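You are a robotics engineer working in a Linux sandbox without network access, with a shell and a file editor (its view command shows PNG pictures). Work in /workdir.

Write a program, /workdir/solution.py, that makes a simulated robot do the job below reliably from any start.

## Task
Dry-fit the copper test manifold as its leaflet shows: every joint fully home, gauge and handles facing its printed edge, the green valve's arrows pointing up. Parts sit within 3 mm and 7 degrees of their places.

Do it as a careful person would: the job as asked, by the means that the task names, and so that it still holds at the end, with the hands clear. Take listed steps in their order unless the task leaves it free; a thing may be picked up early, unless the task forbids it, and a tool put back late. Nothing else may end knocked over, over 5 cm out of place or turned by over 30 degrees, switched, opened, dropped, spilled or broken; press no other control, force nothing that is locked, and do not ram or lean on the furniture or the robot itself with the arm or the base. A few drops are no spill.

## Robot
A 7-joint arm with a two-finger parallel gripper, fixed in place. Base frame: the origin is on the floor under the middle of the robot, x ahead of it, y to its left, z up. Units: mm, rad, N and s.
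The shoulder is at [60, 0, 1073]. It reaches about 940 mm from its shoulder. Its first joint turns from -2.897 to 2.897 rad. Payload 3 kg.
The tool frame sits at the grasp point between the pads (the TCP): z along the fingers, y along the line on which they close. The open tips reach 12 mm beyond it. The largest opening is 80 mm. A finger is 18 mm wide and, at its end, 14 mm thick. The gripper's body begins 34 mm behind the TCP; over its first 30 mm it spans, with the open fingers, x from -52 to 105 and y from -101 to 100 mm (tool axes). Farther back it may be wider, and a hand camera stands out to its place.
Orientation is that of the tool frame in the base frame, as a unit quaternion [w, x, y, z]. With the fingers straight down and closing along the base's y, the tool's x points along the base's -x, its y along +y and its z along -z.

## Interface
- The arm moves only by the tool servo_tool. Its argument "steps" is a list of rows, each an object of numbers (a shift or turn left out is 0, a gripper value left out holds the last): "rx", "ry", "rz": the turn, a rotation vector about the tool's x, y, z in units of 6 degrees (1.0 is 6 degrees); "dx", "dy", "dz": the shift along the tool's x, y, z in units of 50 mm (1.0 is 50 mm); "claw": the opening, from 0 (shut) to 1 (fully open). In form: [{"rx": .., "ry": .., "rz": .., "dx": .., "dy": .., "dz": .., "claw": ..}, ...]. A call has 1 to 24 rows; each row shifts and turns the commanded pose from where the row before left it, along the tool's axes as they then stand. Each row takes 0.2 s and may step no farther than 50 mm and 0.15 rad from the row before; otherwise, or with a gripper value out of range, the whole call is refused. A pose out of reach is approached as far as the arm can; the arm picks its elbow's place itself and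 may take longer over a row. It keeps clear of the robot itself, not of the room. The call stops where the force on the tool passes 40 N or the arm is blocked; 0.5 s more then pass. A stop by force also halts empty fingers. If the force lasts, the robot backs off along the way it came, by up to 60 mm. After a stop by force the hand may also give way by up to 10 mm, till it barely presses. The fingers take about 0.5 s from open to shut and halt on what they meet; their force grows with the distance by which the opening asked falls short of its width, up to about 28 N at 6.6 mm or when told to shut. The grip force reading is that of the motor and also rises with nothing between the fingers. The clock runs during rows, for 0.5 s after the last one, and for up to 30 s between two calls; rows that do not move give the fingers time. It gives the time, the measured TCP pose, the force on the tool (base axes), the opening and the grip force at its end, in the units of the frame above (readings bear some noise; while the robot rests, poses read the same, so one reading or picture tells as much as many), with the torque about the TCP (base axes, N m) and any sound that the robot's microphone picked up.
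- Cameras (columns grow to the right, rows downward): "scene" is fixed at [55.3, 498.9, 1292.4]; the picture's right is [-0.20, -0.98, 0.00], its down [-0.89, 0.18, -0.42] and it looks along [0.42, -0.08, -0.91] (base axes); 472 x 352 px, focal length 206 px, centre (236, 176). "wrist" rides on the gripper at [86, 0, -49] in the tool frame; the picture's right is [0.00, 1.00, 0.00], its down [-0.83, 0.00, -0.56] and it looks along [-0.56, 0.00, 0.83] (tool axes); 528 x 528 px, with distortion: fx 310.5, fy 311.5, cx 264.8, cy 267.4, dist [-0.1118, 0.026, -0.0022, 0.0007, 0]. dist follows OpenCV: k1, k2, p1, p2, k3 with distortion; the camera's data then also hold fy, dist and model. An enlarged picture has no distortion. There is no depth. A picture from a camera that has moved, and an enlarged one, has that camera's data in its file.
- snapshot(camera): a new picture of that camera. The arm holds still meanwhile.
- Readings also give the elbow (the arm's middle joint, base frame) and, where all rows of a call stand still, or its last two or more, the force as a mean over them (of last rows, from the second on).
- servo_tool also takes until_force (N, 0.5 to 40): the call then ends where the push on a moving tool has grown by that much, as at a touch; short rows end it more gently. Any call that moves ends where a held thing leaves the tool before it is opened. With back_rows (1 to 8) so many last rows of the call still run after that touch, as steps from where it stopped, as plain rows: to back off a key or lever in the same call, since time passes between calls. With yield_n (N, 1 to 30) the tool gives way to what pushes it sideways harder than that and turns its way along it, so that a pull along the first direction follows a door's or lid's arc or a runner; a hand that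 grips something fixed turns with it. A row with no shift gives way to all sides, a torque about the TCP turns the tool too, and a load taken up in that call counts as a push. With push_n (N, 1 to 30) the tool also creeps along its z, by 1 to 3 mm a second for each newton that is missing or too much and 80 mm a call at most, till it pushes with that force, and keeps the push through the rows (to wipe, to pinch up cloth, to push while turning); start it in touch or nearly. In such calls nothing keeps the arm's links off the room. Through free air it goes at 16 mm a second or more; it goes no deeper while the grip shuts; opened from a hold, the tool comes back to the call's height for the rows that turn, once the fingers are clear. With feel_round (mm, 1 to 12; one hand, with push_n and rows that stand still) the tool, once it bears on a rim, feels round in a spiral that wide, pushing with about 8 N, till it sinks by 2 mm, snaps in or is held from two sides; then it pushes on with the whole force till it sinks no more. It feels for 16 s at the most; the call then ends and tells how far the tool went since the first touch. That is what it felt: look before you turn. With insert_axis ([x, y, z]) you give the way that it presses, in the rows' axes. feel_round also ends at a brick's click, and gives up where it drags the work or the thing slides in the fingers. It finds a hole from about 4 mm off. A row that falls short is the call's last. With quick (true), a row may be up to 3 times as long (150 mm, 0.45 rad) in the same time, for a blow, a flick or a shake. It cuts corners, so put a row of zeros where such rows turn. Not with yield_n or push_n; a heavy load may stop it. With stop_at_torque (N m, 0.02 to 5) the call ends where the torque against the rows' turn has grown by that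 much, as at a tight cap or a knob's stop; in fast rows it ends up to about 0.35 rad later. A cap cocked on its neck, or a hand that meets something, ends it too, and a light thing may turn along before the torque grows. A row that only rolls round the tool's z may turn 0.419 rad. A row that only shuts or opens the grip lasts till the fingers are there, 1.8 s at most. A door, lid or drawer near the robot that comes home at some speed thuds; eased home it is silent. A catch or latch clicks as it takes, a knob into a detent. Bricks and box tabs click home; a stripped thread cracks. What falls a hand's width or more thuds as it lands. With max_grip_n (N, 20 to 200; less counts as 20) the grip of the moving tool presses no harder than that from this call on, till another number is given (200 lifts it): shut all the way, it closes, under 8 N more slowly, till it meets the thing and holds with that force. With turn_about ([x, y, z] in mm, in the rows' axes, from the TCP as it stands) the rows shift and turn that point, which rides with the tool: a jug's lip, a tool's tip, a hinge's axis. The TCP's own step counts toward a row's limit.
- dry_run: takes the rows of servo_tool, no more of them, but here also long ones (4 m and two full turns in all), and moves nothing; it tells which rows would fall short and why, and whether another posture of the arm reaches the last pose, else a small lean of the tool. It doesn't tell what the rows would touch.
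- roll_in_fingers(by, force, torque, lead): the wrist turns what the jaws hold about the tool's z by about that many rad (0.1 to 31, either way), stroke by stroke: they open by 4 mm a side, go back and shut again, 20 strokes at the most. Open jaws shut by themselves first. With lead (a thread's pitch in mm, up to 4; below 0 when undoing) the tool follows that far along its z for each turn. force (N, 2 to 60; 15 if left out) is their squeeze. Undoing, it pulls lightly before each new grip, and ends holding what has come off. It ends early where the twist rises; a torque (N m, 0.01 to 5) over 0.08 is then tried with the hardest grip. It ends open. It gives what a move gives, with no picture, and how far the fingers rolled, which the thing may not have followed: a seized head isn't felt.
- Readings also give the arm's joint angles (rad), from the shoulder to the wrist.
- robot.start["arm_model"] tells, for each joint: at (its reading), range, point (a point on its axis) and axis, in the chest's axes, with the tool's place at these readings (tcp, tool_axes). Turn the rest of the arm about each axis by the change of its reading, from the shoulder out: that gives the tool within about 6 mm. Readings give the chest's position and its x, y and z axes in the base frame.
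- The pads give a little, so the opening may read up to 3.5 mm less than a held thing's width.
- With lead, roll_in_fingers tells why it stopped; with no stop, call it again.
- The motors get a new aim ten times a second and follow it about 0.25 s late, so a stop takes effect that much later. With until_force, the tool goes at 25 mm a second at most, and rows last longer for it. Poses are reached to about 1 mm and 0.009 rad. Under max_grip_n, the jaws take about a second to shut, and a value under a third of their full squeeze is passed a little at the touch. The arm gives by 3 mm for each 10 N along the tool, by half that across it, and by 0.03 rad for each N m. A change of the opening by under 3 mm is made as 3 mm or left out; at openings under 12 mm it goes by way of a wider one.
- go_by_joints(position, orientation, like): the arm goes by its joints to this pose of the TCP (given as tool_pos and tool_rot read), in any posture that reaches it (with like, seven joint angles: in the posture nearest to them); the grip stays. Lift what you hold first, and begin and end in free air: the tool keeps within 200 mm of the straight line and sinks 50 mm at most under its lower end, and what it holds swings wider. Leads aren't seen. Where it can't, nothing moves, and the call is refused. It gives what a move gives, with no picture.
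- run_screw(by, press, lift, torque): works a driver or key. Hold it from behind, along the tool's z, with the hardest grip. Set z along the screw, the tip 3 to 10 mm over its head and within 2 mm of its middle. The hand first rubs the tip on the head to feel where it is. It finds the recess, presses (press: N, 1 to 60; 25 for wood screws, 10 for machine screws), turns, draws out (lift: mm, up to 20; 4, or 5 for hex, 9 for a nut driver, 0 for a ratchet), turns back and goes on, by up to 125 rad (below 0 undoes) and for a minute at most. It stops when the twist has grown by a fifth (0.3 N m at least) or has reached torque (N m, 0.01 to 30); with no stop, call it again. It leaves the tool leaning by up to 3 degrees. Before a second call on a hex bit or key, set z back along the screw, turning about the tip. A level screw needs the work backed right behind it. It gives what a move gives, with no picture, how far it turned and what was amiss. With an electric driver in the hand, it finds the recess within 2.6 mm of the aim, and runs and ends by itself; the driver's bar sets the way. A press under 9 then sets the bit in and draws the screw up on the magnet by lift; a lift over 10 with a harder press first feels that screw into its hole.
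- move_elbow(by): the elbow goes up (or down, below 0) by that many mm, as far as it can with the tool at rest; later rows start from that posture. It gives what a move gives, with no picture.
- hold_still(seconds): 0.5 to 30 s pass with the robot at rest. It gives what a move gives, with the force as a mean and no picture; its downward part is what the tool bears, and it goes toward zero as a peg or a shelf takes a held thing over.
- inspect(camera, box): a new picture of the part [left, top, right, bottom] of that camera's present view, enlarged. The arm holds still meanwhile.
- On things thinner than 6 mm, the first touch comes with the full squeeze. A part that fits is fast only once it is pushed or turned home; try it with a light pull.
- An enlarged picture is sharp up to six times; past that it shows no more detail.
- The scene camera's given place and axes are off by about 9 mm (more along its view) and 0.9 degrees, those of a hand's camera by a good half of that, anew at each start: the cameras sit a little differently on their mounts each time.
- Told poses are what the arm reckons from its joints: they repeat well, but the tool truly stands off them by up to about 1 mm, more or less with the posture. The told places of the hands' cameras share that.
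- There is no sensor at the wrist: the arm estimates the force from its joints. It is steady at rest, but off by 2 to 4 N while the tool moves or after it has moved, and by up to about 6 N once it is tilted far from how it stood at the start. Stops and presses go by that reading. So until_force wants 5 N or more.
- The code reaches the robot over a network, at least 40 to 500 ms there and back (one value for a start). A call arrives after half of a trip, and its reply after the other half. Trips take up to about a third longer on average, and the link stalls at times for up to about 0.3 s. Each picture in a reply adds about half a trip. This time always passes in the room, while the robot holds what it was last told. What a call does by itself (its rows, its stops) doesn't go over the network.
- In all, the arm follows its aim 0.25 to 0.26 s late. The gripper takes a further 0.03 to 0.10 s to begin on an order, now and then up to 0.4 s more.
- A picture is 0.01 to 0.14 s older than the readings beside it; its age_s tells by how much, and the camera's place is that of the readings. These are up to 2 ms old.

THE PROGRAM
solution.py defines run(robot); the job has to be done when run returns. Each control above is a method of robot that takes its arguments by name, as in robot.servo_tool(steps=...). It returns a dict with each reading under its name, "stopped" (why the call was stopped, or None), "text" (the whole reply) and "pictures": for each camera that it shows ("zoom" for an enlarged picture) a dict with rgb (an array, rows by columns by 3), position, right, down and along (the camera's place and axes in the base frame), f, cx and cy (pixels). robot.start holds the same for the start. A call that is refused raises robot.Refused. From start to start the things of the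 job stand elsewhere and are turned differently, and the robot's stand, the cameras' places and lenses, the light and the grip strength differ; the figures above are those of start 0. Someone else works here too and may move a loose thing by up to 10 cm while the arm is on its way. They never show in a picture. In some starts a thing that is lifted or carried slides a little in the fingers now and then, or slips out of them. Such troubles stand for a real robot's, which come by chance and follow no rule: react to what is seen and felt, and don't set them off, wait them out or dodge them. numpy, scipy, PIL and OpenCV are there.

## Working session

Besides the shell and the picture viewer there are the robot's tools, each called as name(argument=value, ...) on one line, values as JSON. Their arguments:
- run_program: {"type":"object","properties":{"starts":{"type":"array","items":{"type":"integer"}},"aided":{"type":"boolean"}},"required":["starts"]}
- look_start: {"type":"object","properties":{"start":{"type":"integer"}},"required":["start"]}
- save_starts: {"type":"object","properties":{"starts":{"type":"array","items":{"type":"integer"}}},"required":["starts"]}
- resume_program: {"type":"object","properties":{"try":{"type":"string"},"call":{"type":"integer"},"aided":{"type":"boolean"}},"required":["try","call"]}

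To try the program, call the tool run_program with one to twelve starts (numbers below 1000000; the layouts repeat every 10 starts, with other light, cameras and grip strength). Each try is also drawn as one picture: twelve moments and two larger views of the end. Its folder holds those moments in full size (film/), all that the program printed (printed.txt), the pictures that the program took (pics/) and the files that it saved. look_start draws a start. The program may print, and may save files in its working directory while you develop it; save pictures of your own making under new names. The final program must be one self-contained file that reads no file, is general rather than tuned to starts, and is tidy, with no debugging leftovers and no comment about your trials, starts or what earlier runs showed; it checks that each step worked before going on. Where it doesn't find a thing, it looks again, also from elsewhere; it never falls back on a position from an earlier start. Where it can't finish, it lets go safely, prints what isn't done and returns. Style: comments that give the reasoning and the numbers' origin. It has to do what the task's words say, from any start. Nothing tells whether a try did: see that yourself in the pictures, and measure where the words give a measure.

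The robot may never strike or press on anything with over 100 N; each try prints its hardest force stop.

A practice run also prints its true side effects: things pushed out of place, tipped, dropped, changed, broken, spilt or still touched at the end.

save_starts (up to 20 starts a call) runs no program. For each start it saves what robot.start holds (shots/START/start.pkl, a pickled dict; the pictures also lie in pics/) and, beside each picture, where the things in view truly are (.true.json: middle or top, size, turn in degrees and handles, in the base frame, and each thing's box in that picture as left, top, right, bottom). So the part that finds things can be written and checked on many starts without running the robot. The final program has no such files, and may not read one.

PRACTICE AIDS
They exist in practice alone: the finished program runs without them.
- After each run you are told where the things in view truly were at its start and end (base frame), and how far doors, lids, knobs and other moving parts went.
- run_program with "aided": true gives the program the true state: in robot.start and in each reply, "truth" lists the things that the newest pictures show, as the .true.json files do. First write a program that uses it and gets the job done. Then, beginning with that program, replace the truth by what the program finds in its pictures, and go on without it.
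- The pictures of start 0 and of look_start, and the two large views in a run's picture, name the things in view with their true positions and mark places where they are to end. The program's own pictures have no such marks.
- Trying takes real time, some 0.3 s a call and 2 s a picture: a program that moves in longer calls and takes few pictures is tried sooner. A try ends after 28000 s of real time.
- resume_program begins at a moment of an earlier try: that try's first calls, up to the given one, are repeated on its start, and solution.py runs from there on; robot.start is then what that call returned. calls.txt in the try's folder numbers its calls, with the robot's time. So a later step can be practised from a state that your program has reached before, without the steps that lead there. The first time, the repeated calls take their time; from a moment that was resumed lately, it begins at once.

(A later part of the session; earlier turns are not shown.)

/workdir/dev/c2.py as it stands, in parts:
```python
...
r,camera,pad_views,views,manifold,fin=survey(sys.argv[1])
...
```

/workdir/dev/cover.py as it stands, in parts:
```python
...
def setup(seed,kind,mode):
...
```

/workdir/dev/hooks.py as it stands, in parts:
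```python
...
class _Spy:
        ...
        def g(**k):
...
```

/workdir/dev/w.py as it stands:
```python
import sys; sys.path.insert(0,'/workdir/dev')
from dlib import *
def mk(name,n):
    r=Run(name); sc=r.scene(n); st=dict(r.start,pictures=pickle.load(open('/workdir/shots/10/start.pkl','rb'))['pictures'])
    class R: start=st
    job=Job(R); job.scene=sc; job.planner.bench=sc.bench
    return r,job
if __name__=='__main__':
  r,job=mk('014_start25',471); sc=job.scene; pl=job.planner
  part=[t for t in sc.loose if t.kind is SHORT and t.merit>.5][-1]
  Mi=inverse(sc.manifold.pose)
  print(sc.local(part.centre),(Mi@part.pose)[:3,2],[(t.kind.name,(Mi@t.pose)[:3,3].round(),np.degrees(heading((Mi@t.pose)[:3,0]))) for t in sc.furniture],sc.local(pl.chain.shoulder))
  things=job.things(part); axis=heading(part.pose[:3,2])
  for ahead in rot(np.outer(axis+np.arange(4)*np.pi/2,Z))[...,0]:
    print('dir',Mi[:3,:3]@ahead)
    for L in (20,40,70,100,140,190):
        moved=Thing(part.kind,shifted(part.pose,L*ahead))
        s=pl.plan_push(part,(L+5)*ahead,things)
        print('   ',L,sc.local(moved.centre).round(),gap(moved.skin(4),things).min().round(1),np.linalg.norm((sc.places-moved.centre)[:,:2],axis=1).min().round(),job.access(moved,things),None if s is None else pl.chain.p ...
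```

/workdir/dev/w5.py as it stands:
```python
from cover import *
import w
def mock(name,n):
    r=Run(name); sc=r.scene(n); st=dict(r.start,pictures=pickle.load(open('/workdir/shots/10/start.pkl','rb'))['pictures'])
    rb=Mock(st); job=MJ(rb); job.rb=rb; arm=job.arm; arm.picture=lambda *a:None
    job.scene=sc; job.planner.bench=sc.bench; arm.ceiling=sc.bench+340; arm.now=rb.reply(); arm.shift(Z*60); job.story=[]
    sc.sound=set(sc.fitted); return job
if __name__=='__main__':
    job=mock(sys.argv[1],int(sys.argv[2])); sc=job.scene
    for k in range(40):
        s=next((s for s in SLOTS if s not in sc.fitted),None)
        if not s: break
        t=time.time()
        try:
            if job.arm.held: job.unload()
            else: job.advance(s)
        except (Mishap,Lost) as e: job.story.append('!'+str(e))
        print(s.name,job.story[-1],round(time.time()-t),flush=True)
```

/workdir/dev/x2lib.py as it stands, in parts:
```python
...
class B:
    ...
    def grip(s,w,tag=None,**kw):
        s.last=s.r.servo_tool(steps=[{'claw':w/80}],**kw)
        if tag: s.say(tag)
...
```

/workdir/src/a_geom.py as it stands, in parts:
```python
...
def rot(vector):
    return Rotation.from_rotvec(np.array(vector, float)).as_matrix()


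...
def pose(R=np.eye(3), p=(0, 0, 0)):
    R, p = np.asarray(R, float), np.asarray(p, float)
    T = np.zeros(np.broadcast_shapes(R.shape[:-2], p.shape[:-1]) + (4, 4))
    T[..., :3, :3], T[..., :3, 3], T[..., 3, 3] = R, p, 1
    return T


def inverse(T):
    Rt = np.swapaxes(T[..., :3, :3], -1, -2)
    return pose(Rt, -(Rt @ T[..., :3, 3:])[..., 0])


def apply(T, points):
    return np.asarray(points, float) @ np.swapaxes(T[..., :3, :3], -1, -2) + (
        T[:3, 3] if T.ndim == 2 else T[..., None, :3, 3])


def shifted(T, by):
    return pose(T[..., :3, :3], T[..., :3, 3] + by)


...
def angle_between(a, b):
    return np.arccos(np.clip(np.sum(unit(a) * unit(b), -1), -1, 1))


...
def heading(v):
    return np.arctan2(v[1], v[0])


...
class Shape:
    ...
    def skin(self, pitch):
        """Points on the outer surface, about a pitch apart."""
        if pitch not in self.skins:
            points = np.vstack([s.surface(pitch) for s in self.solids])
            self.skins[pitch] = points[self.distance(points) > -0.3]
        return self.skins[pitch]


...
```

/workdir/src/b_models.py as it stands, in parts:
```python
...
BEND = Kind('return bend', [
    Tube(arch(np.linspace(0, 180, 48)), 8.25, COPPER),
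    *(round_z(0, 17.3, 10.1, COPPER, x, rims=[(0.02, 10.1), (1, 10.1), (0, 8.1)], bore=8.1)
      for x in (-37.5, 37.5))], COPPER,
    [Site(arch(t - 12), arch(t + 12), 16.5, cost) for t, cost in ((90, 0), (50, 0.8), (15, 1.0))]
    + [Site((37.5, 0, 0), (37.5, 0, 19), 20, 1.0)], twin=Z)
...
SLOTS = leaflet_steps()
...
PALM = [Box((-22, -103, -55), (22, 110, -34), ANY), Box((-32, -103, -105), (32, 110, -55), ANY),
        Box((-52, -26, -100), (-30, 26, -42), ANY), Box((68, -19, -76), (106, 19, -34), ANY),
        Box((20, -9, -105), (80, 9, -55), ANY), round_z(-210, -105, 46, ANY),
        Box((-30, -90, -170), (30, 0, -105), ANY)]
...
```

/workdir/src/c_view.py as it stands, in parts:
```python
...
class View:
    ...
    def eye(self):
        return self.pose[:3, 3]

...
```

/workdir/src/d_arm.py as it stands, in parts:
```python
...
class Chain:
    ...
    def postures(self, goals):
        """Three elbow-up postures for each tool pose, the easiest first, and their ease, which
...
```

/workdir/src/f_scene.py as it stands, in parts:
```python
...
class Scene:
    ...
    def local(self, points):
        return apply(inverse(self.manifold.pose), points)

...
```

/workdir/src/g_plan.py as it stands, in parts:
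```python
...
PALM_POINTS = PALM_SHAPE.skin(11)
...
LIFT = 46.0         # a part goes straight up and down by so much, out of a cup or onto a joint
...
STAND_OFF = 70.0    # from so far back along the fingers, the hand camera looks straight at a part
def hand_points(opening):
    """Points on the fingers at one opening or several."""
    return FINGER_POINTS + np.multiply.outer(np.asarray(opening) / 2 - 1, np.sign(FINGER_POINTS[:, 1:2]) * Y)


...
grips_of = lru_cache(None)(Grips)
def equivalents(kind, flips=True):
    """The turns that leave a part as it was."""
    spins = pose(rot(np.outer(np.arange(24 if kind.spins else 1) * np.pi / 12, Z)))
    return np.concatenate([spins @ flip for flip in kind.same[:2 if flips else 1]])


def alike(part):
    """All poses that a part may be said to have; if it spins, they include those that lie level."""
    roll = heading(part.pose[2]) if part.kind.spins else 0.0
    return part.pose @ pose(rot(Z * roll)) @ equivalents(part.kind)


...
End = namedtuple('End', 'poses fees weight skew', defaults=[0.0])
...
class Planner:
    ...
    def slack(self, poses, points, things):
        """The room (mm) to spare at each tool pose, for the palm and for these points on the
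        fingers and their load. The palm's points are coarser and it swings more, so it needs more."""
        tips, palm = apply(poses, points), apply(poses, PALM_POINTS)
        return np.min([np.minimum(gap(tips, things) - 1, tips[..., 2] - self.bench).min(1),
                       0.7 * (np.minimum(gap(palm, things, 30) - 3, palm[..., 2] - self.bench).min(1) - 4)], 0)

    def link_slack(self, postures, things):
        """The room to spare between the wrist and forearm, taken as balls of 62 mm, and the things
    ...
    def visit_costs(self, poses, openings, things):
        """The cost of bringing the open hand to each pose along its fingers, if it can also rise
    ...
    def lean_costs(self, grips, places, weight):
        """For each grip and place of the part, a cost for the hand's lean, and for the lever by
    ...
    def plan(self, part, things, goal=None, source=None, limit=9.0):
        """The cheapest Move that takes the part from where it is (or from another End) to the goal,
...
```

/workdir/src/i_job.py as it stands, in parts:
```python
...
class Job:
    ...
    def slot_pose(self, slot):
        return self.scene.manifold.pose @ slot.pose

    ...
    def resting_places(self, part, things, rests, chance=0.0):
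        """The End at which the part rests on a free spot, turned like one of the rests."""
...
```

```bash
cd /workdir/dev; export OMP_NUM_THREADS=1 OPENBLAS_NUM_THREADS=1; cat > h1.py <<'E'
from w5 import *
def desc(job,mv):
    if mv is None: return None
    sc=job.scene
    return (round(mv.cost,2),mv.width,inverse(mv.grip)[:3,3].round(),'grip@',mv.grip[:3,3].round(),'z',mv.grip[:3,2].round(2),'y',mv.grip[:3,1].round(2),[round(np.degrees(angle_between((T @ mv.grip)[:3, 2], -Z))) for T in (mv.source, mv.goal)],sc.local(apply(mv.source,BEND.shape.centre)).round(),round(np.degrees(heading((inverse(sc.manifold.pose)@mv.source)[:3,2]))))
for n in map(int,sys.argv[1:]):
    job=mock('035_start115',n); sc=job.scene; part=[t for t in sc.loose if t.kind is BEND][0]; slot=SLOTS[-1]
    print(n,sc.local(part.centre).round(),(inverse(sc.manifold.pose)@part.pose)[:3,:3].round(2).tolist(), 'lowest',part.skin(3)[:,2].min()-sc.bench)
    things=job.things(part); plan=job.planner.plan; here=End(alike(part),0.0,0.5,0)
    ends=[(End(job.slot_pose(slot)@equivalents(BEND),0.0,1.0),0),(job.resting_places(part,things,[BEND.standing]),2)]
    for end,toll in ends:
        print(' direct',toll,desc(job,plan(part,things,end,here)))
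        for rests in (BEND.lying,[part.pose[:3,:3]]):
            print('   later',desc(job,plan(part,things,end,job.resting_places(part,things,rests))))
E
python h1.py 646 664 750 806
```

```text
646 [ -91. -159.    9.] [[-1.0, 0.0, -0.0], [0.0, 0.05, -1.0], [-0.0, -1.0, -0.05]] lowest -0.0010184025035187005
 direct 0 None
   later None
   later None
 direct 2 None
   later None
   later None
664 [ -90. -158.    9.] [[1.0, -0.0, -0.0], [-0.0, -0.05, -1.0], [0.0, 1.0, -0.05]] lowest -0.030293187594566007
 direct 0 None
   later None
   later None
 direct 2 None
   later None
   later None
750 [  89. -150.   10.] [[1.0, -0.0, -0.0], [-0.0, -0.05, -1.0], [0.0, 1.0, -0.05]] lowest 0.29621467813331037
 direct 0 None
   later None
   later None
 direct 2 None
   later None
   later None
806 [ 140. -149.    8.] [[-0.92, 0.01, 0.38], [-0.38, 0.04, -0.92], [-0.02, -1.0, -0.03]] lowest -2.0950516765346947
 direct 0 None
   later None
   later None
 direct 2 None
   later None
   later None
```

```bash
cd /workdir/dev; export OMP_NUM_THREADS=1 OPENBLAS_NUM_THREADS=1; cat > h2.py <<'E'
from w5 import *
job=mock('035_start115',int(sys.argv[1])); sc=job.scene; part=[t for t in sc.loose if t.kind is BEND][0]; slot=SLOTS[-1]
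things=job.things(part); P=job.planner; g=grips_of(BEND)
src=alike(part); goal=job.slot_pose(slot)@equivalents(BEND)
a=P.lean_costs(g,src,0.5); b=P.lean_costs(g,goal,1.0)
print(len(g.poses),np.isfinite(a.min(1)).sum(),np.isfinite(b.min(1)).sum())
tot=g.costs+a.min(1)+b.min(1); o=np.argsort(tot)[:np.isfinite(tot).sum()]
print(len(o))
for i in o[:25]:
    va=P.visit_costs(src@g.poses[i],np.full(2,g.widths[i]+13),things); vb=P.visit_costs(goal@g.poses[i],np.full(2,g.widths[i]+13),things)
    print(round(tot[i],2),g.widths[i],g.poses[i][:3,3].round(),'z',g.poses[i][:3,2].round(2),'y',g.poses[i][:3,1].round(2),a[i],va,b[i],vb)
n=0
for i in o:
    va=P.visit_costs(src@g.poses[i],np.full(2,g.widths[i]+13),things)+a[i]; vb=P.visit_costs(goal@g.poses[i],np.full(2,g.widths[i]+13),things)+b[i]
    if np.isfinite(va.min()+vb.min()): print('ok',g.costs[i]+va.min()+vb.min(),g.widths[i],g.poses[i][:3,3].round(),'z',g.poses[i][:3,2].round(2),'y',g.poses[i][:3,1].round(2))
print([ (t.kind.name,sc.local(t.centre).round()) for t in sc.furniture])
print(sc.local(job.arm.chain.shoulder))
E
python h2.py 664; timeout 500 python cover.py 0 10 bend:lie
```

```text
3746 292 3324
204
2.92 20.0 [38. -6. 14.] z [ 0.    0.71 -0.71] y [-1.  0.  0.] [ inf 0.56] [inf inf] [0.97 0.97] [inf inf]
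2.92 20.0 [38.  6. 14.] z [ 0.   -0.71 -0.71] y [1. 0. 0.] [0.56  inf] [inf inf] [0.97 0.97] [inf inf]
2.93 20.0 [38. -6. 10.] z [ 0.    0.71 -0.71] y [-1.  0.  0.] [ inf 0.57] [inf inf] [0.97 0.97] [inf inf]
2.93 20.0 [38.  6. 10.] z [ 0.   -0.71 -0.71] y [1. 0. 0.] [0.57  inf] [inf inf] [0.97 0.97] [inf inf]
3.15 20.0 [38. -6. 14.] z [ 0.    0.83 -0.56] y [-1.  0.  0.] [ inf 0.33] [ inf 4.15] [1.51 1.77] [inf inf]
3.15 20.0 [38.  6. 14.] z [ 0.   -0.83 -0.56] y [1. 0. 0.] [0.33  inf] [inf inf] [1.73 1.51] [inf inf]
3.16 20.0 [38.  6. 10.] z [ 0.   -0.83 -0.56] y [1. 0. 0.] [0.34  inf] [inf inf] [1.72 1.51] [inf inf]
3.16 20.0 [38. -6. 10.] z [ 0.    0.83 -0.56] y [-1.  0.  0.] [ inf 0.34] [ inf 4.04] [1.51 1.77] [inf inf]
3.35 20.0 [38.  6.  5.] z [ 0.   -0.83 -0.56] y [1. 0. 0.] [0.35  inf] [inf inf] [1.72 1.51] [inf inf]
3.35 20.0 [38. -6.  5.] z [ 0.    0.83 -0.56] y [-1.  0.  0.] [ inf 0.35] [ inf 3.94] [1.51 1.77] [inf inf]
3.4 20.0 [38.  6. 18.] z [ 0.   -0.83 -0.56] y [1. 0. 0.] [0.33  inf] [inf inf] [1.73 1.51] [inf inf]
3.4 20.0 [38. -6. 18.] z [ 0.    0.83 -0.56] y [-1.  0.  0.] [ inf 0.33] [ inf 4.25] [1.51 1.78] [inf inf]
3.46 20.0 [38. -8. 14.] z [ 0.    0.71 -0.71] y [-1.  0.  0.] [ inf 0.56] [inf inf] [0.97 0.97] [inf inf]
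3.46 20.0 [38.  8. 14.] z [ 0.   -0.71 -0.71] y [1. 0. 0.] [0.56  inf] [inf inf] [0.97 0.97] [inf inf]
3.47 20.0 [38.  8. 10.] z [ 0.   -0.71 -0.71] y [1. 0. 0.] [0.57  inf] [inf inf] [0.97 0.97] [inf inf]
3.47 20.0 [38. -8. 10.] z [ 0.    0.71 -0.71] y [-1.  0.  0.] [ inf 0.57] [inf inf] [0.97 0.97] [inf inf]
3.48 20.0 [38. -8.  5.] z [ 0.    0.71 -0.71] y [-1.  0.  0.] [ inf 0.58] [inf inf] [0.97 0.97] [inf inf]
3.48 20.0 [38.  8.  5.] z [ 0.   -0.71 -0.71] y [1. 0. 0.] [0.58  inf] [inf inf] [0.97 0.97] [inf inf]
3.54 20.0 [38. -8. 18.] z [ 0.    0.71 -0.71] y [-1.  0.  0.] [ inf 0.55] [inf inf] [0.97 0.97] [inf inf]
3.54 20.0 [38.  8. 18.] z [ 0.   -0.71 -0.71] y [1. 0. 0.] [0.55  inf] [inf inf] [0.97 0.97] [inf inf]
3.56 20.0 [38.  6. 14.] z [ 0.   -0.92 -0.38] y [1. 0. 0.] [0.17  inf] [inf inf] [ inf 2.17] [inf inf]
3.56 20.0 [38. -6. 14.] z [ 0.    0.92 -0.38] y [-1.  0.  0.] [ inf 0.17] [ inf 2.18] [2.17  inf] [inf inf]
3.57 20.0 [38.  6. 10.] z [ 0.   -0.92 -0.38] y [1. 0. 0.] [0.18  inf] [inf inf] [ inf 2.17] [inf inf]
3.57 20.0 [38. -6. 10.] z [ 0.    0.92 -0.38] y [-1.  0.  0.] [ inf 0.18] [inf inf] [2.17  inf] [inf inf]
3.69 20.0 [38. -8. 14.] z [ 0.    0.83 -0.56] y [-1.  0.  0.] [ inf 0.33] [ inf 3.44] [1.51 1.85] [inf inf]
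[('pipe board', array([-288.,  -59.,   17.])), ('fittings board', array([331., -66.,  17.])), ('leaflet', array([-49., 241., 133.]))]
[  61.63 -567.76  342.73]
   0 False [-455, 60] 4 aretu4.8/20/34-34 aretu1.9/20/0-0 aretu1.9/20/0-0 aretu1.9/20/0-0 aretu1.9/20/0-0 aretu1.9/20/0-0 aretu1.9/20/0-0 aretu1.9/20/0-0 aretu1.9/20/0-0 aretu1.9/20/0-0 62
   1 False early !the hand cannot get at the return bend 1
   2 True [152, -86] 94 early aretu2.9/20/11-11 aretu3.0/20/11-11 aretu2.8/20/0-0 Fretu4.2/20/45-45 7
   4 False [-26, -84] 114 aretu2.6/20/11-11 aretu2.2/20/0-0 aretu2.0/20/0-0 aretu2.0/20/0-0 aretu2.0/20/0-0 aretu2.0/20/0-0 aretu1.9/20/0-0 aretu1.9/20/0-0 aretu1.9/20/0-0 aretu2.1/20/0-0 62
```

```bash
cd /workdir/dev; export OMP_NUM_THREADS=1 OPENBLAS_NUM_THREADS=1; cat >> h2.py <<'E'
def why(T,w,things):
    out=[]
    for back,up in ((0,0),(1,0),(0,1),(1/3,0),(2/3,0),(0,.5),(1,1)):
        m=shifted(T@pose(p=-back*STAND_OFF*Z),up*LIFT*Z)[None]
        out.append(P.slack(m,hand_points(w),things)[0]-4.5*back-up)
    both=np.array([T,T@pose(p=-STAND_OFF*Z)])
    post,ease=(v[:,0] for v in P.chain.postures(both))
    hit=[t.kind.name for t in things if P.slack(T[None],hand_points(w),[t])[0]<1]
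    return np.round(out,1),hit,'ease',ease,'link',P.link_slack(post,things),post[0]
for i in o[[0,1,4,5,20,21]]:
    print(g.poses[i][:3,3].round(),'z',g.poses[i][:3,2].round(2),'x',g.poses[i][:3,0].round(2))
    for T in src: print('  src',*why(T@g.poses[i],33,things))
    for T in goal: print('  goal',*why(T@g.poses[i],33,things))
E
python h2.py 664 | tail -30; sed -n '/^PALM/,/^$/p;/^def fingers/,/^$/p' ../src/*.py; sed -n '/^class Chain/,$p' ../src/d_arm.py
```

```text
[38. -6. 14.] z [ 0.    0.71 -0.71] x [-0.   -0.71 -0.71]
  src [-130.  -170.7  -98.8 -143.5 -157.1 -114.4 -139.5] ['manifold', 'pipe board', 'fittings board', 'leaflet', 'short riser', 'short riser', 'medium riser', 'medium riser', 'long riser', 'ball cock', 'ball cock', 'wheel valve', 'check valve', 'short riser', 'short riser', 'hose tail', 'short riser', 'silencer', 'gauge'] ease [-1. -1.] link [-161.53 -197.5 ] [ 2.84  1.73 -0.61  1.73  2.2  -0.58  0.46]
  src [-1.6 22.9 15.6  7.7 12.4 10.5 46.2] ['manifold', 'pipe board', 'fittings board', 'leaflet', 'short riser', 'short riser', 'medium riser', 'medium riser', 'long riser', 'ball cock', 'ball cock', 'wheel valve', 'check valve', 'short riser', 'short riser', 'hose tail', 'short riser', 'silencer', 'gauge'] ease [-0.36 -0.21] link [101.73  70.36] [ 1.24  0.5   0.03  2.46 -2.54  0.68 -0.16]
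  goal [  7.2  33.   23.1  10.6  16.6   7.8 108.4] [] ease [-0.3  -0.18] link [184.29 126.64] [-0.53  0.62  1.17  2.31 -2.3   0.33  1.77]
  goal [ 7.4  4.6 12.5  7.7  6.2  8.   4.4] [] ease [ 0.5 -1. ] link [15.83 65.33] [ 0.86  0.8   0.01  1.28  0.06  1.85 -3.06]
[38.  6. 14.] z [ 0.   -0.71 -0.71] x [ 0.    0.71 -0.71]
  src [ 1.1 29.6 15.4 10.6 20.1 16.6 45.8] [] ease [-0.76 -0.65] link [73.52 26.95] [ 1.    0.46  0.08  2.54 -2.77  0.72 -0.12]
  src [-130.  -170.8  -98.8 -143.6 -157.2 -114.4 -139.6] ['manifold', 'pipe board', 'fittings board', 'leaflet', 'short riser', 'short riser', 'medium riser', 'medium riser', 'long riser', 'ball cock', 'ball cock', 'wheel valve', 'check valve', 'short riser', 'short riser', 'hose tail', 'short riser', 'silencer', 'gauge'] ease [-1. -1.] link [-142.85 -180.26] [ 2.8   1.73 -0.72  1.6   2.16 -0.58  0.32]
  goal [ 7.2  4.6 11.3  7.9  6.2  7.7  3.6] [] ease [ 0.5 -1. ] link [15.83 65.33] [ 0.72  0.79  0.07  1.29 -0.05  1.85 -3.13]
  goal [  7.4  24.1   9.7   9.6  14.3   7.9 108.4] [] ease [-1.   -0.32] link [137.41  81.69] [ 1.09  0.32 -0.13  2.55  0.21 -0.51 -0.02]
[38. -6. 14.] z [ 0.    0.83 -0.56] x [-0.   -0.56 -0.83]
  src [-142.1 -188.6 -110.9 -157.6 -173.1 -126.5 -157.4] ['manifold', 'pipe board', 'fittings board', 'leaflet', 'short riser', 'short riser', 'medium riser', 'medium riser', 'long riser', 'ball cock', 'ball cock', 'wheel valve', 'check valve', 'short riser', 'short riser', 'hose tail', 'short riser', 'silencer', 'gauge'] ease [-1. -1.] link [-161.53 -194.03] [ 2.83  1.73 -0.65  1.64  2.24 -0.58  0.44]
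  src [ 0.7 27.1  8.2  7.8 15.4  6.3 30.1] ['manifold', 'pipe board', 'fittings board', 'leaflet', 'short riser', 'short riser', 'medium riser', 'medium riser', 'long riser', 'ball cock', 'ball cock', 'wheel valve', 'check valve', 'short riser', 'short riser', 'hose tail', 'short riser', 'silencer', 'gauge'] ease [-0.2  -0.03] link [107.37 103.1 ] [ 1.11  0.5   0.09  2.38 -2.45  0.43 -0.34]
  goal [ 7.2 32.3 17.6 11.2 17.   7.7 42.3] [] ease [-0.66 -1.  ] link [123.55  61.03] [-0.77  1.17  1.36  2.43 -2.6   0.71  1.56]
  goal [7.4 4.8 8.3 8.1 6.1 7.9 4. ] [] ease [ 0.24 -1.  ] link [-17.51 -40.48] [ 0.86  1.01  0.01  0.94  0.07  2.17 -3.05]
[38.  6. 14.] z [ 0.   -0.83 -0.56] x [ 0.    0.56 -0.83]
  src [ 0.8 27.8  4.3 12.5 17.7  4.  30. ] ['manifold', 'pipe board', 'fittings board', 'leaflet', 'short riser', 'short riser', 'medium riser', 'medium riser', 'long riser', 'ball cock', 'ball cock', 'wheel valve', 'check valve', 'short riser', 'short riser', 'hose tail', 'short riser', 'silencer', 'gauge'] ease [-0.59 -0.51] link [103.14  64.79] [ 0.76  0.48  0.24  2.45 -2.67  0.46 -0.34]
  src [-142.2 -188.7 -111.  -157.7 -173.2 -126.6 -157.5] ['manifold', 'pipe board', 'fittings board', 'leaflet', 'short riser', 'short riser', 'medium riser', 'medium riser', 'long riser', 'ball cock', 'ball cock', 'wheel valve', 'check valve', 'short riser', 'short riser', 'hose tail', 'short riser', 'silencer', 'gauge'] ease [-1. -1.] link [-137.86 -171.98] [ 2.8   1.73 -0.75  1.53  2.19 -0.58  0.32]
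  goal [7.2 4.7 8.2 7.6 6.1 7.7 3.8] [] ease [ 0.26 -1.  ] link [-17.51   6.55] [ 0.73  1.    0.07  0.96 -0.06  2.16 -3.13]
  goal [ 7.3 34.4  9.8 11.1 18.2  7.9 41.1] [] ease [-0.61 -1.  ] link [132.28  60.31] [-0.6   1.14  1.38  2.45 -2.58  0.86  1.68]
[38.  6. 14.] z [ 0.   -0.92 -0.38] x [ 0.    0.38 -0.92]
  src [-2.   8.4 -8.2 -1.3  3.6 -7.  18.8] ['wheel valve'] ease [-0.14  0.  ] link [35.81 85.92] [ 0.74  0.51  0.2   2.37 -2.42  0.22 -0.63]
  src [-148.8 -199.5 -117.6 -165.7 -182.6 -133.2 -168.3] ['manifold', 'pipe board', 'fittings board', 'leaflet', 'short riser', 'short riser', 'medium riser', 'medium riser', 'long riser', 'ball cock', 'ball cock', 'wheel valve', 'check valve', 'short riser', 'short riser', 'hose tail', 'short riser', 'silencer', 'gauge'] ease [-1. -1.] link [-130.48 -159.75] [ 2.8   1.73 -0.78  1.47  2.2  -0.58  0.33]
  goal [7.2 3.3 8.3 7.6 6.1 8.5 3.7] [] ease [-1. -1.] link [12.41  8.37] [ 0.77  1.41  0.01  0.5  -0.04  2.63 -3.17]
  goal [ 7.4 27.6  9.5 11.7 21.4  8.7 33.1] [] ease [-1. -1.] link [95.29 23.09] [ 1.26  0.52 -0.29  2.63  0.16 -0.58  0.15]
[38. -6. 14.] z [ 0.    0.92 -0.38] x [-0.   -0.38 -0.92]
  src [-148.8 -199.4 -117.6 -165.6 -182.5 -133.2 -168.2] ['manifold', 'pipe board', 'fittings board', 'leaflet', 'short riser', 'short riser', 'medium riser', 'medium riser', 'long riser', 'ball cock', 'ball cock', 'wheel valve', 'check valve', 'short riser', 'short riser', 'hose tail', 'short riser', 'silencer', 'gauge'] ease [-1. -1.] link [-158.47 -185.66] [ 2.8   1.73 -0.68  1.55  2.26 -0.58  0.45]
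  src [ 1.   8.5  2.2  4.   6.5  0.1 19. ] ['manifold', 'pipe board', 'fittings board', 'leaflet', 'short riser', 'short riser', 'medium riser', 'medium riser', 'long riser', 'ball cock', 'ball cock', 'wheel valve', 'check valve', 'short riser', 'short riser', 'hose tail', 'short riser', 'silencer', 'gauge'] ease [0.08 0.27] link [34.83 81.98] [ 1.13  0.53 -0.01  2.3  -2.22  0.17 -0.61]
  goal [ 7.2 27.6 12.5 11.7 16.9  8.4 41.2] [] ease [-1. -1.] link [88.3  18.69] [ 0.68  0.48  0.06  2.66 -0.04 -0.58 -0.03]
  goal [7.4 4.6 8.4 7.6 6.2 8.6 3.7] [] ease [-1. -1.] link [-37.31 -41.4 ] [ 0.83  1.39  0.1   0.5   0.05  2.61 -2.98]
def fingers(opening, pad=0.0):
    """The two fingers in the tool's frame, in slices, since they spread toward the palm."""
    half = opening / 2
    return [Box((-x - pad, side * (half - pad), z0 - pad), (x + pad, side * (half + y + pad), z1 + pad), ANY)
            for side in (1, -1)
            for x, y, z0, z1 in ((9, 14.5, -10, 12), (10.5, 20, -20, -10), (10.5, 26.5, -36, -20))]

PALM = [Box((-22, -103, -55), (22, 110, -34), ANY), Box((-32, -103, -105), (32, 110, -55), ANY),
        Box((-52, -26, -100), (-30, 26, -42), ANY), Box((68, -19, -76), (106, 19, -34), ANY),
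        Box((20, -9, -105), (80, 9, -55), ANY), round_z(-210, -105, 46, ANY),
        Box((-30, -90, -170), (30, 0, -105), ANY)]
PALM_FACE = Box((-22, -100, -45), (21, 100, -34), ANY)      # what the hand camera may show of it

PALM_SHAPE = Shape(PALM)
PALM_POINTS = PALM_SHAPE.skin(11)
FINGER_POINTS = Shape(fingers(2)).skin(4.5)
PLAY = 13.0         # how much wider than a part the fingers open to go round it
LIFT = 46.0         # a part goes straight up and down by so much, out of a cup or onto a joint
CLOSE = 5.0         # a push begins so far from the part
STAND_OFF = 70.0    # from so far back along the fingers, the hand camera looks straight at a part

class Chain:
    """The arm's kinematics from the model that the robot reports, for many postures at once."""

    def __init__(self, start):
        model = start['arm_model']
        chest = pose(np.array(start['chest axes']).T, start['chest position'])
        self.at = np.array(model['at'])
        self.low, self.high = np.array(model['range']).T
        self.low[3] = max(self.low[3], 0.5)     # the controller never straightens the elbow further
        self.points = apply(chest, model['point'])
        self.axes = unit(np.array(model['axis']) @ chest[:3, :3].T)
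        self.tool = chest @ pose(Rotation.from_matrix(np.array(model['tool_axes']).T).as_matrix(),
                                 model['tcp'])
        self.shoulder = self.points[0]
        self.bones = np.linalg.norm(self.points[[0, 5]] - self.points[3], axis=1)
        self.wrist = apply(inverse(self.tool), self.points[5])

    def forward(self, q):
        """The tool's pose, and a point on each joint's axis with that axis."""
        T, points, axes = np.tile(np.eye(4), (len(q), 1, 1)), [], []
        for point, axis, turn in zip(self.points, self.axes, (q - self.at).T):
            points.append(T[:, :3, :3] @ point + T[:, :3, 3])
            axes.append(T[:, :3, :3] @ axis)
            R = rot(np.outer(turn, axis))
            T = T @ pose(R, point - R @ point)
        return T @ self.tool, np.stack(points, 1), np.stack(axes, 1)

    def room(self, q):
        """How far the nearest joint is from its end. The elbow's last 0.2 rad add only 5 mm of
        reach, less than the model may be off, so they don't count."""
        return np.minimum(q - self.low - 0.2 * (np.arange(7) == 3), self.high - q).min(-1)

    def most_room(self, places, fingers):
        """The elbow's room at best, with the TCP at these places and the fingers in these directions.
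        The wrist may be anywhere on a circle round the hand."""
        offset = places + self.wrist[2] * fingers - self.shoulder
        along = np.sum(offset * fingers, -1)
        aside = np.sqrt(np.maximum(np.sum(offset ** 2, -1) - along ** 2, 0)) - np.hypot(*self.wrist[:2])
        bend = np.arccos(np.clip((along ** 2 + aside ** 2 - self.bones @ self.bones) / (2 * self.bones.prod()), -1, 1))
        return bend - 0.23      # the arm is straight at 0.47

    def solve(self, q, goals, rounds, tidy=0.0):
        """Damped least squares from q toward the goals. With `tidy` the spare freedom keeps the
        elbow up and the joints off their ends. Gives the postures and what is left over (mm,
        a turn counting as its arc at 300 mm)."""
        for i in range(rounds + 1):
            T, points, axes = self.forward(q)
            miss = np.hstack([goals[:, :3, 3] - T[:, :3, 3],
                              300 * rotvec(goals[:, :3, :3] @ np.swapaxes(T[:, :3, :3], 1, 2))])
            left = np.linalg.norm(miss, axis=1)
            if i == rounds:
                return q, left
            Jt = np.concatenate([np.cross(axes, T[:, None, :3, 3] - points), 300 * axes], 2)
            J = np.swapaxes(Jt, 1, 2)
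            undo = Jt @ np.linalg.inv(J @ Jt + np.eye(6) * (25 + 0.02 * left[:, None, None] ** 2))
            wish = np.maximum(self.low + 0.6 - q, 0) - np.maximum(q - self.high + 0.6, 0)
            wish[:, 2] -= 0.4 * q[:, 2]
            wish *= tidy * (i < rounds - 3)
            step = wish + (undo @ (miss[..., None] - J @ wish[..., None]))[..., 0]
            q = np.clip(q + step / np.maximum(np.abs(step).max(1, keepdims=True) / 0.5, 1), self.low, self.high)

    def ease(self, q):
        """A posture's room up to 0.5, less something for an elbow far to the side, and for a wrist
        that is turned over or bent back past straight: from there the fingers can't be set upright."""
        elbow = np.abs(q[..., 2])
        wrist = np.maximum(np.abs(q[..., 4]) - 1.7, 0) + np.maximum(0.1 - q[..., 5], 0)
        return np.minimum(self.room(q), 0.5) - 0.04 * elbow - 0.3 * np.maximum(elbow - 0.9, 0) - 0.8 * wrist

    def postures(self, goals):
        """Three elbow-up postures for each tool pose, the easiest first, and their ease, which
        is -1 where the pose is out of reach."""
        q = np.tile([0, 0.3, 0, 2.0, 0, 0.8, 0], (len(goals), 3, 1))
        q[..., 0] = heading((goals[:, :3, 3] - 200 * goals[:, :3, 2] - self.shoulder).T)[:, None]
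        q[..., 4] = 0, 1.2, -1.2
        q[..., 6] = np.clip(-self.roll(goals)[:, None] - 0.7 * q[..., 4], self.low[6], self.high[6])
        q, left = self.solve(q.reshape(-1, 7), goals.repeat(3, 0), 22, tidy=0.6)
        ease = np.where((left < 1) & (self.room(q) > 0.08), self.ease(q), -1)
        order = np.argsort(-ease.reshape(-1, 3), 1) + 3 * np.arange(len(goals))[:, None]
        return q[order], ease[order]

    def polar(self, T):
        """A tool pose as azimuth, radius and height about the shoulder, its lean (two numbers,
        along and across the radius) and its roll. The roll is wrapped opposite the middle of the
        last joint's range, so that going straight between such numbers never winds the wrist up."""
        offset = T[..., :3, 3] - self.shoulder
        azimuth = np.arctan2(offset[..., 1], offset[..., 0])
        R = rot(-azimuth[..., None] * Z) @ T[..., :3, :3]
        lean = unit(np.cross(-Z, R[..., 2])) * angle_between(-Z, R[..., 2])[..., None]
        upright = rot(-lean) @ R
        middle = -(self.low[6] + self.high[6]) / 2
        roll = middle + wrap(np.arctan2(-upright[..., 1, 0], -upright[..., 0, 0]) - middle)
        return np.stack([azimuth, np.hypot(offset[..., 0], offset[..., 1]), T[..., 2, 3],
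                         lean[..., 0], lean[..., 1], roll], -1)

    def roll(self, T):
        return self.polar(T)[..., 5]

    def cartesian(self, numbers):
        azimuth, radius, height, u, v, roll = numbers.T
        R = (rot(np.outer(azimuth, Z)) @ rot(np.column_stack([u, v, 0 * u])) @ rot(np.outer(roll, Z))
             @ downward(0))
        return pose(R, np.column_stack([self.shoulder[0] + radius * np.cos(azimuth),
                                        self.shoulder[1] + radius * np.sin(azimuth), height]))

    def arc(self, a, b, pitch=25.0):
        """Poses from a to b, going round the robot rather than past it."""
        a, b = self.polar(a), self.polar(b)
        span = np.abs(b - a) * [max(a[1], b[1]), 1, 1, 200, 200, 200]
        n = int(np.ceil(max(np.linalg.norm(span[:3]), np.linalg.norm(span[3:]), 1) / pitch))
        return self.cartesian(a + np.outer(np.linspace(0, 1, n + 1), b - a))

    def follow(self, q, path):
        """The postures along a path if the joints move as little as they can; None if it fails."""
        postures, q = [], np.array([q], float)
        for goal in path:
            q, left = self.solve(q, goal[None], 3)
            if left[0] > 3:
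                return None
            postures.append(q[0])
        return np.array(postures)


def line(a, b, pitch=25.0):
    """Poses along the straight way from a to b, a turn counting as its arc at 200 mm."""
    turn, shift = rotvec(b[:3, :3] @ a[:3, :3].T), b[:3, 3] - a[:3, 3]
    n = int(np.ceil(max(np.linalg.norm(shift), 200 * np.linalg.norm(turn), 1e-3) / pitch))
    s = np.linspace(0, 1, n + 1)
    return pose(rot(np.outer(s, turn)) @ a[:3, :3], a[:3, 3] + np.outer(s, shift))


def backward(legs):
    return [leg[::-1] for leg in legs[::-1]]


def rows_along(path):
    """servo_tool's rows from pose to pose: shifts in units of 50 mm, turns in units of 6 degrees.
    Steps are split so that none passes a row's limit of 0.15 rad."""
    path = np.concatenate([path[:1]] + [line(a, b, 29)[1:] for a, b in zip(path, path[1:])])
    steps = inverse(path[:-1]) @ path[1:]
    values = np.hstack([steps[:, :3, 3] / 50, rotvec(steps[:, :3, :3]) / np.radians(6)])
    return [dict(zip(('dx', 'dy', 'dz', 'rx', 'ry', 'rz'), map(float, row))) for row in values]
```

```bash
cd /workdir/dev; export OMP_NUM_THREADS=1 OPENBLAS_NUM_THREADS=1; cat > h3.py <<'E'
from cover import *
def desc(job,mv):
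    if mv is None: return None
    sc=job.scene
    return (round(mv.cost,2),float(mv.width),'grip@',mv.grip[:3,3].round(),'z',mv.grip[:3,2].round(2),'y',mv.grip[:3,1].round(2),[round(np.degrees(angle_between((T @ mv.grip)[:3, 2], -Z))) for T in (mv.source, mv.goal)],sc.local(apply(mv.source,BEND.shape.centre)).round(),sc.local(apply(mv.goal,BEND.shape.centre)).round())
for seed in range(0,10,1):
    try: job,slot=setup(seed+int(sys.argv[1]),BEND,'stand')
    except Mishap: continue
    sc=job.scene; part=sc.loose[0]
    things=job.things(part); plan=job.planner.plan
    lying=[rot(X*np.radians(a)) for a in (93,)]
    for tilt in map(float,sys.argv[2:]):
        t=time.time()
        print(seed,tilt,*(desc(job,plan(part,things,job.resting_places(part,things,[rot(X*tilt),rot(-X*tilt)]),job.resting_places(part,things,lying))) or ['none']),round(time.time()-t,1),flush=True)
E
timeout 550 python h3.py 20 0 0.1 0.17
```

```text
0 0.0 none 0.9
0 0.1 none 0.3
0 0.17 none 0.3
1 0.0 none 0.3
1 0.1 none 0.3
1 0.17 none 0.5
2 0.0 none 0.4
2 0.1 none 0.3
2 0.17 none 0.3
3 0.0 none 0.3
3 0.1 none 0.3
3 0.17 none 0.3
4 0.0 none 0.5
4 0.1 none 0.3
4 0.17 none 0.3
5 0.0 none 0.3
5 0.1 none 0.3
5 0.17 none 0.3
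6 0.0 none 0.5
6 0.1 none 0.3
6 0.17 none 0.3
7 0.0 none 0.3
7 0.1 none 0.3
7 0.17 none 0.5
8 0.0 none 0.3
8 0.1 none 0.3
8 0.17 none 0.4
9 0.0 none 0.4
9 0.1 none 0.3
9 0.17 none 0.5
```

```bash
cd /workdir/dev; export OMP_NUM_THREADS=1 OPENBLAS_NUM_THREADS=1; cat > h4.py <<'E'
from dlib import *
g=grips_of(BEND)
corners=np.vstack([b.corners for b in PALM[:5]])
def low(R,lift=0):
    T=pose(R); T[2,3]=lift-apply(T,BEND.shape.skin(3))[:,2].min()
    tools=T@g.poses
    palm=apply(tools,PALM_POINTS)[...,2].min(1)-4
    tips=apply(tools,hand_points(g.widths+13))[...,2].min(1)
    return np.minimum(palm*0.7,tips),np.degrees(angle_between(tools[:,:3,2],-Z))
for lt in (90,93):
  a,la=low(rot(X*np.radians(lt)))
  for lift in (0,18):
    for tilt in (0,0.1,-0.1,0.17,-0.17):
        b,lb=low(rot(X*tilt),lift)
        m=np.minimum(a*3,b); o=np.argsort(-m)[:2]
        print(lt,lift,tilt,(m>0).sum(),[(round(a[i],1),round(b[i],1),round(la[i]),round(lb[i]),g.widths[i].item(),g.poses[i][:3,3].round().tolist()) for i in o])
E
python h4.py | sed 's/np.float64//g'
```

```text
90 0 0 0 [((1.1), (-12.7), 23, 67, 20.0, [38.0, 6.0, 18.0]), ((3.5), (-12.7), 23, 67, 20.0, [38.0, 8.0, 18.0])]
90 0 0.1 0 [((3.5), (-7.3), 23, 62, 20.0, [38.0, 8.0, 18.0]), ((1.1), (-7.5), 23, 62, 20.0, [38.0, 6.0, 18.0])]
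90 0 -0.1 0 [((-1.5), (-16.3), 23, 73, 20.0, [38.0, 3.0, 18.0]), ((1.1), (-16.4), 23, 73, 20.0, [38.0, 6.0, 18.0])]
90 0 0.17 0 [((3.5), (-3.4), 23, 58, 20.0, [38.0, 8.0, 18.0]), ((1.1), (-3.8), 23, 58, 20.0, [38.0, 6.0, 18.0])]
90 0 -0.17 0 [((-1.5), (-18.7), 23, 77, 20.0, [38.0, 3.0, 18.0]), ((1.1), (-19.0), 23, 77, 20.0, [38.0, 6.0, 18.0])]
90 18 0 0 [((1.1), (-0.1), 23, 67, 20.0, [38.0, 6.0, 18.0]), ((3.5), (-0.1), 23, 67, 20.0, [38.0, 8.0, 18.0])]
90 18 0.1 4 [((3.5), (5.3), 23, 62, 20.0, [38.0, 8.0, 18.0]), ((1.1), (5.1), 23, 62, 20.0, [38.0, 6.0, 18.0])]
90 18 -0.1 0 [((1.1), (-3.8), 23, 73, 20.0, [38.0, 6.0, 18.0]), ((3.5), (-4.0), 23, 73, 20.0, [38.0, 8.0, 18.0])]
90 18 0.17 11 [((3.5), (9.2), 23, 58, 20.0, [38.0, 8.0, 18.0]), ((3.5), (6.3), 23, 58, 20.0, [38.0, 8.0, 14.0])]
90 18 -0.17 0 [((-1.5), (-6.1), 23, 77, 20.0, [38.0, 3.0, 18.0]), ((1.1), (-6.4), 23, 77, 20.0, [38.0, 6.0, 18.0])]
93 0 0 0 [((-0.4), (-12.7), 26, 67, 20.0, [38.0, 8.0, 18.0]), ((-4.0), (-12.7), 26, 67, 20.0, [38.0, 3.0, 18.0])]
93 0 0.1 0 [((-0.4), (-7.3), 26, 62, 20.0, [38.0, 8.0, 18.0]), ((-2.2), (-7.5), 26, 62, 20.0, [38.0, 6.0, 18.0])]
93 0 -0.1 0 [((-4.0), (-16.3), 26, 73, 20.0, [38.0, 3.0, 18.0]), ((-2.2), (-16.4), 26, 73, 20.0, [38.0, 6.0, 18.0])]
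93 0 0.17 0 [((-0.4), (-3.4), 26, 58, 20.0, [38.0, 8.0, 18.0]), ((-0.2), (-6.3), 26, 58, 20.0, [38.0, 8.0, 14.0])]
93 0 -0.17 0 [((-4.0), (-18.7), 26, 77, 20.0, [38.0, 3.0, 18.0]), ((-2.2), (-19.0), 26, 77, 20.0, [38.0, 6.0, 18.0])]
93 18 0 0 [((-0.4), (-0.1), 26, 67, 20.0, [38.0, 8.0, 18.0]), ((-0.2), (-3.0), 26, 67, 20.0, [38.0, 8.0, 14.0])]
93 18 0.1 0 [((-0.1), (-0.5), 26, 62, 20.0, [38.0, 8.0, 10.0]), ((-0.2), (2.4), 26, 62, 20.0, [38.0, 8.0, 14.0])]
93 18 -0.1 0 [((-0.4), (-4.0), 26, 73, 20.0, [38.0, 8.0, 18.0]), ((-2.2), (-3.8), 26, 73, 20.0, [38.0, 6.0, 18.0])]
93 18 0.17 4 [((2.7), (0.9), 48, 35, 20.0, [38.0, 8.0, 18.0]), ((4.6), (0.8), 14, 69, 20.0, [38.0, 8.0, 18.0])]
93 18 -0.17 0 [((-2.2), (-6.4), 26, 77, 20.0, [38.0, 6.0, 18.0]), ((-0.4), (-6.7), 26, 77, 20.0, [38.0, 8.0, 18.0])]
```

```bash
cd /workdir/dev; export OMP_NUM_THREADS=1 OPENBLAS_NUM_THREADS=1; cat > h5.py <<'E'
from cover import *
g=grips_of(BEND)
for seed in range(10):
    job,slot=setup(seed+30,BEND,'stand') if 0 else (None,None)
    for k in range(seed+20,200,10):
        try: job,slot=setup(k,BEND,'stand'); break
        except Mishap: pass
    sc=job.scene; part=sc.loose[0]; things=job.things(part); P=job.planner
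    T=pose(rot(X*np.radians(93))); T[2,3]=-apply(T,BEND.shape.skin(3))[:,2].min()
    ok=np.zeros(len(g.poses),bool)
    for F in equivalents(BEND):
        tools=T@F@g.poses
        ok|=(apply(tools,PALM_POINTS)[...,2].min(1)>4)&(apply(tools,hand_points(g.widths+13))[...,2].min(1)>0)
    idx=np.flatnonzero(ok)
    goals=(job.slot_pose(slot)@equivalents(BEND))[:,None]@g.poses[idx]; goals=goals.reshape(-1,4,4); idx=np.tile(idx,2)
    free=P.slack(goals,hand_points(g.widths[idx]+13),things)>0
    goals,idx=goals[free],idx[free]
    res=[]
    for off in (np.eye(4),pose(p=-25*Z),pose(p=-70*Z)):
        post,ease=(v[:,0] for v in P.chain.postures(goals@off)); res+= [ease,P.link_slack(post,things)]
    post,ease=(v[:,0] for v in P.chain.postures(shifted(goals,46*Z))); res+=[ease]
    res=np.array(res).T
    score=np.where(res[:,1]>6,np.minimum(np.minimum(res[:,0],res[:,2]),res[:,6]),-2)
    print(seed,'r',np.linalg.norm((sc.manifold.pose[:3,3]-P.chain.shoulder)[:2]).round(),ok.sum(),len(idx))
    seen=set()
    for i in np.argsort(-score):
        d=(inverse(sc.manifold.pose)@goals[i]); key=(g.widths[idx[i]],d[1,2]>0)
        if key in seen or score[i]<-0.9: continue
        seen.add(key); print('    ',g.widths[idx[i]],d[:3,3].round(),d[:3,2].round(2),d[:3,0].round(2),res[i])
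E
python h5.py
```

```text
0 r 567.0 230 290
     20.0 [  0.   6. 180.] [-0.   -0.71 -0.71] [ 0.    0.71 -0.71] [ 0.5  11.62  0.45 29.3  -1.   61.12  0.5 ]
     20.0 [  0.  -8. 176.] [ 0.    0.71 -0.71] [-0.   -0.71 -0.71] [ -0.34  76.08  -0.33  91.52  -0.36 123.97  -0.28]
1 r 606.0 230 392
     20.0 [ 75.   6. 180.] [ 0.   -0.71 -0.71] [-0.    0.71 -0.71] [ 0.5  11.68  0.34 29.36 -1.   10.99  0.47]
     20.0 [  0.  -6. 185.] [ 0.    0.71 -0.71] [-0.   -0.71 -0.71] [ -0.13  82.47  -0.19  94.69  -0.31 127.64   0.04]
2 r 500.0 230 392
     20.0 [  0.   8. 189.] [-0.   -0.71 -0.71] [ 0.    0.71 -0.71] [ 0.5  19.97  0.5  37.65  0.5  69.47  0.5 ]
     20.0 [ 75.  -8. 189.] [ 0.    0.71 -0.71] [-0.   -0.71 -0.71] [ -0.75  88.53  -0.72 105.85  -0.37  76.99  -0.36]
3 r 575.0 230 220
     20.0 [ 75.   8. 189.] [-0.   -0.71 -0.71] [ 0.    0.71 -0.71] [ 0.5  19.98  0.5  37.66  0.17 69.48  0.5 ]
     20.0 [ -0.  -8. 189.] [ 0.    0.71 -0.71] [-0.   -0.71 -0.71] [-0.31 89.97 -0.31 99.9  -0.37 97.74 -0.25]
4 r 579.0 230 226
     20.0 [ 75.   6. 180.] [-0.   -0.71 -0.71] [-0.    0.71 -0.71] [ 0.5  11.65  0.44 29.33 -1.   61.15  0.5 ]
     20.0 [ -0.  -8. 189.] [ 0.    0.71 -0.71] [-0.   -0.71 -0.71] [ -0.38  89.97  -0.36 104.99  -0.32  86.21  -0.2 ]
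5 r 572.0 230 379
     20.0 [ 75.   6. 180.] [-0.   -0.71 -0.71] [ 0.    0.71 -0.71] [ 0.5  11.66  0.44 29.34 -1.   61.16  0.5 ]
     20.0 [ 75.  -8. 176.] [ 0.    0.71 -0.71] [-0.   -0.71 -0.71] [ -0.3   73.15  -0.29  90.17  -0.19 124.2   -0.28]
6 r 590.0 230 392
     20.0 [ 75.   6. 180.] [-0.   -0.71 -0.71] [ 0.    0.71 -0.71] [ 0.5  11.68  0.41 29.36 -1.   61.18  0.5 ]
     20.0 [  0.  -8. 189.] [ 0.    0.71 -0.71] [-0.   -0.71 -0.71] [ -0.29  89.94  -0.25 107.62  -0.33 108.87  -0.16]
7 r 639.0 230 392
     20.0 [  0.  -6. 180.] [ 0.    0.71 -0.71] [-0.   -0.71 -0.71] [ -0.06  84.    -0.07  90.4   -0.19 125.26   0.16]
8 r 563.0 230 378
     20.0 [ -0.   6. 185.] [-0.   -0.71 -0.71] [ 0.    0.71 -0.71] [ 0.5  15.82  0.5  33.5   0.16 65.31  0.5 ]
     20.0 [ 75.  -8. 176.] [ 0.    0.71 -0.71] [-0.   -0.71 -0.71] [-0.4  79.22 -0.42 97.38 -1.   64.24 -0.32]
9 r 514.0 230 392
     20.0 [  0.   8. 189.] [-0.   -0.71 -0.71] [ 0.    0.71 -0.71] [ 0.5  19.97  0.5  37.65  0.5  69.47  0.5 ]
     20.0 [ -0.  -8. 176.] [ 0.    0.92 -0.38] [0.   0.38 0.92] [-0.7  88.03 -0.65 76.69 -0.55 39.41 -0.63]
```

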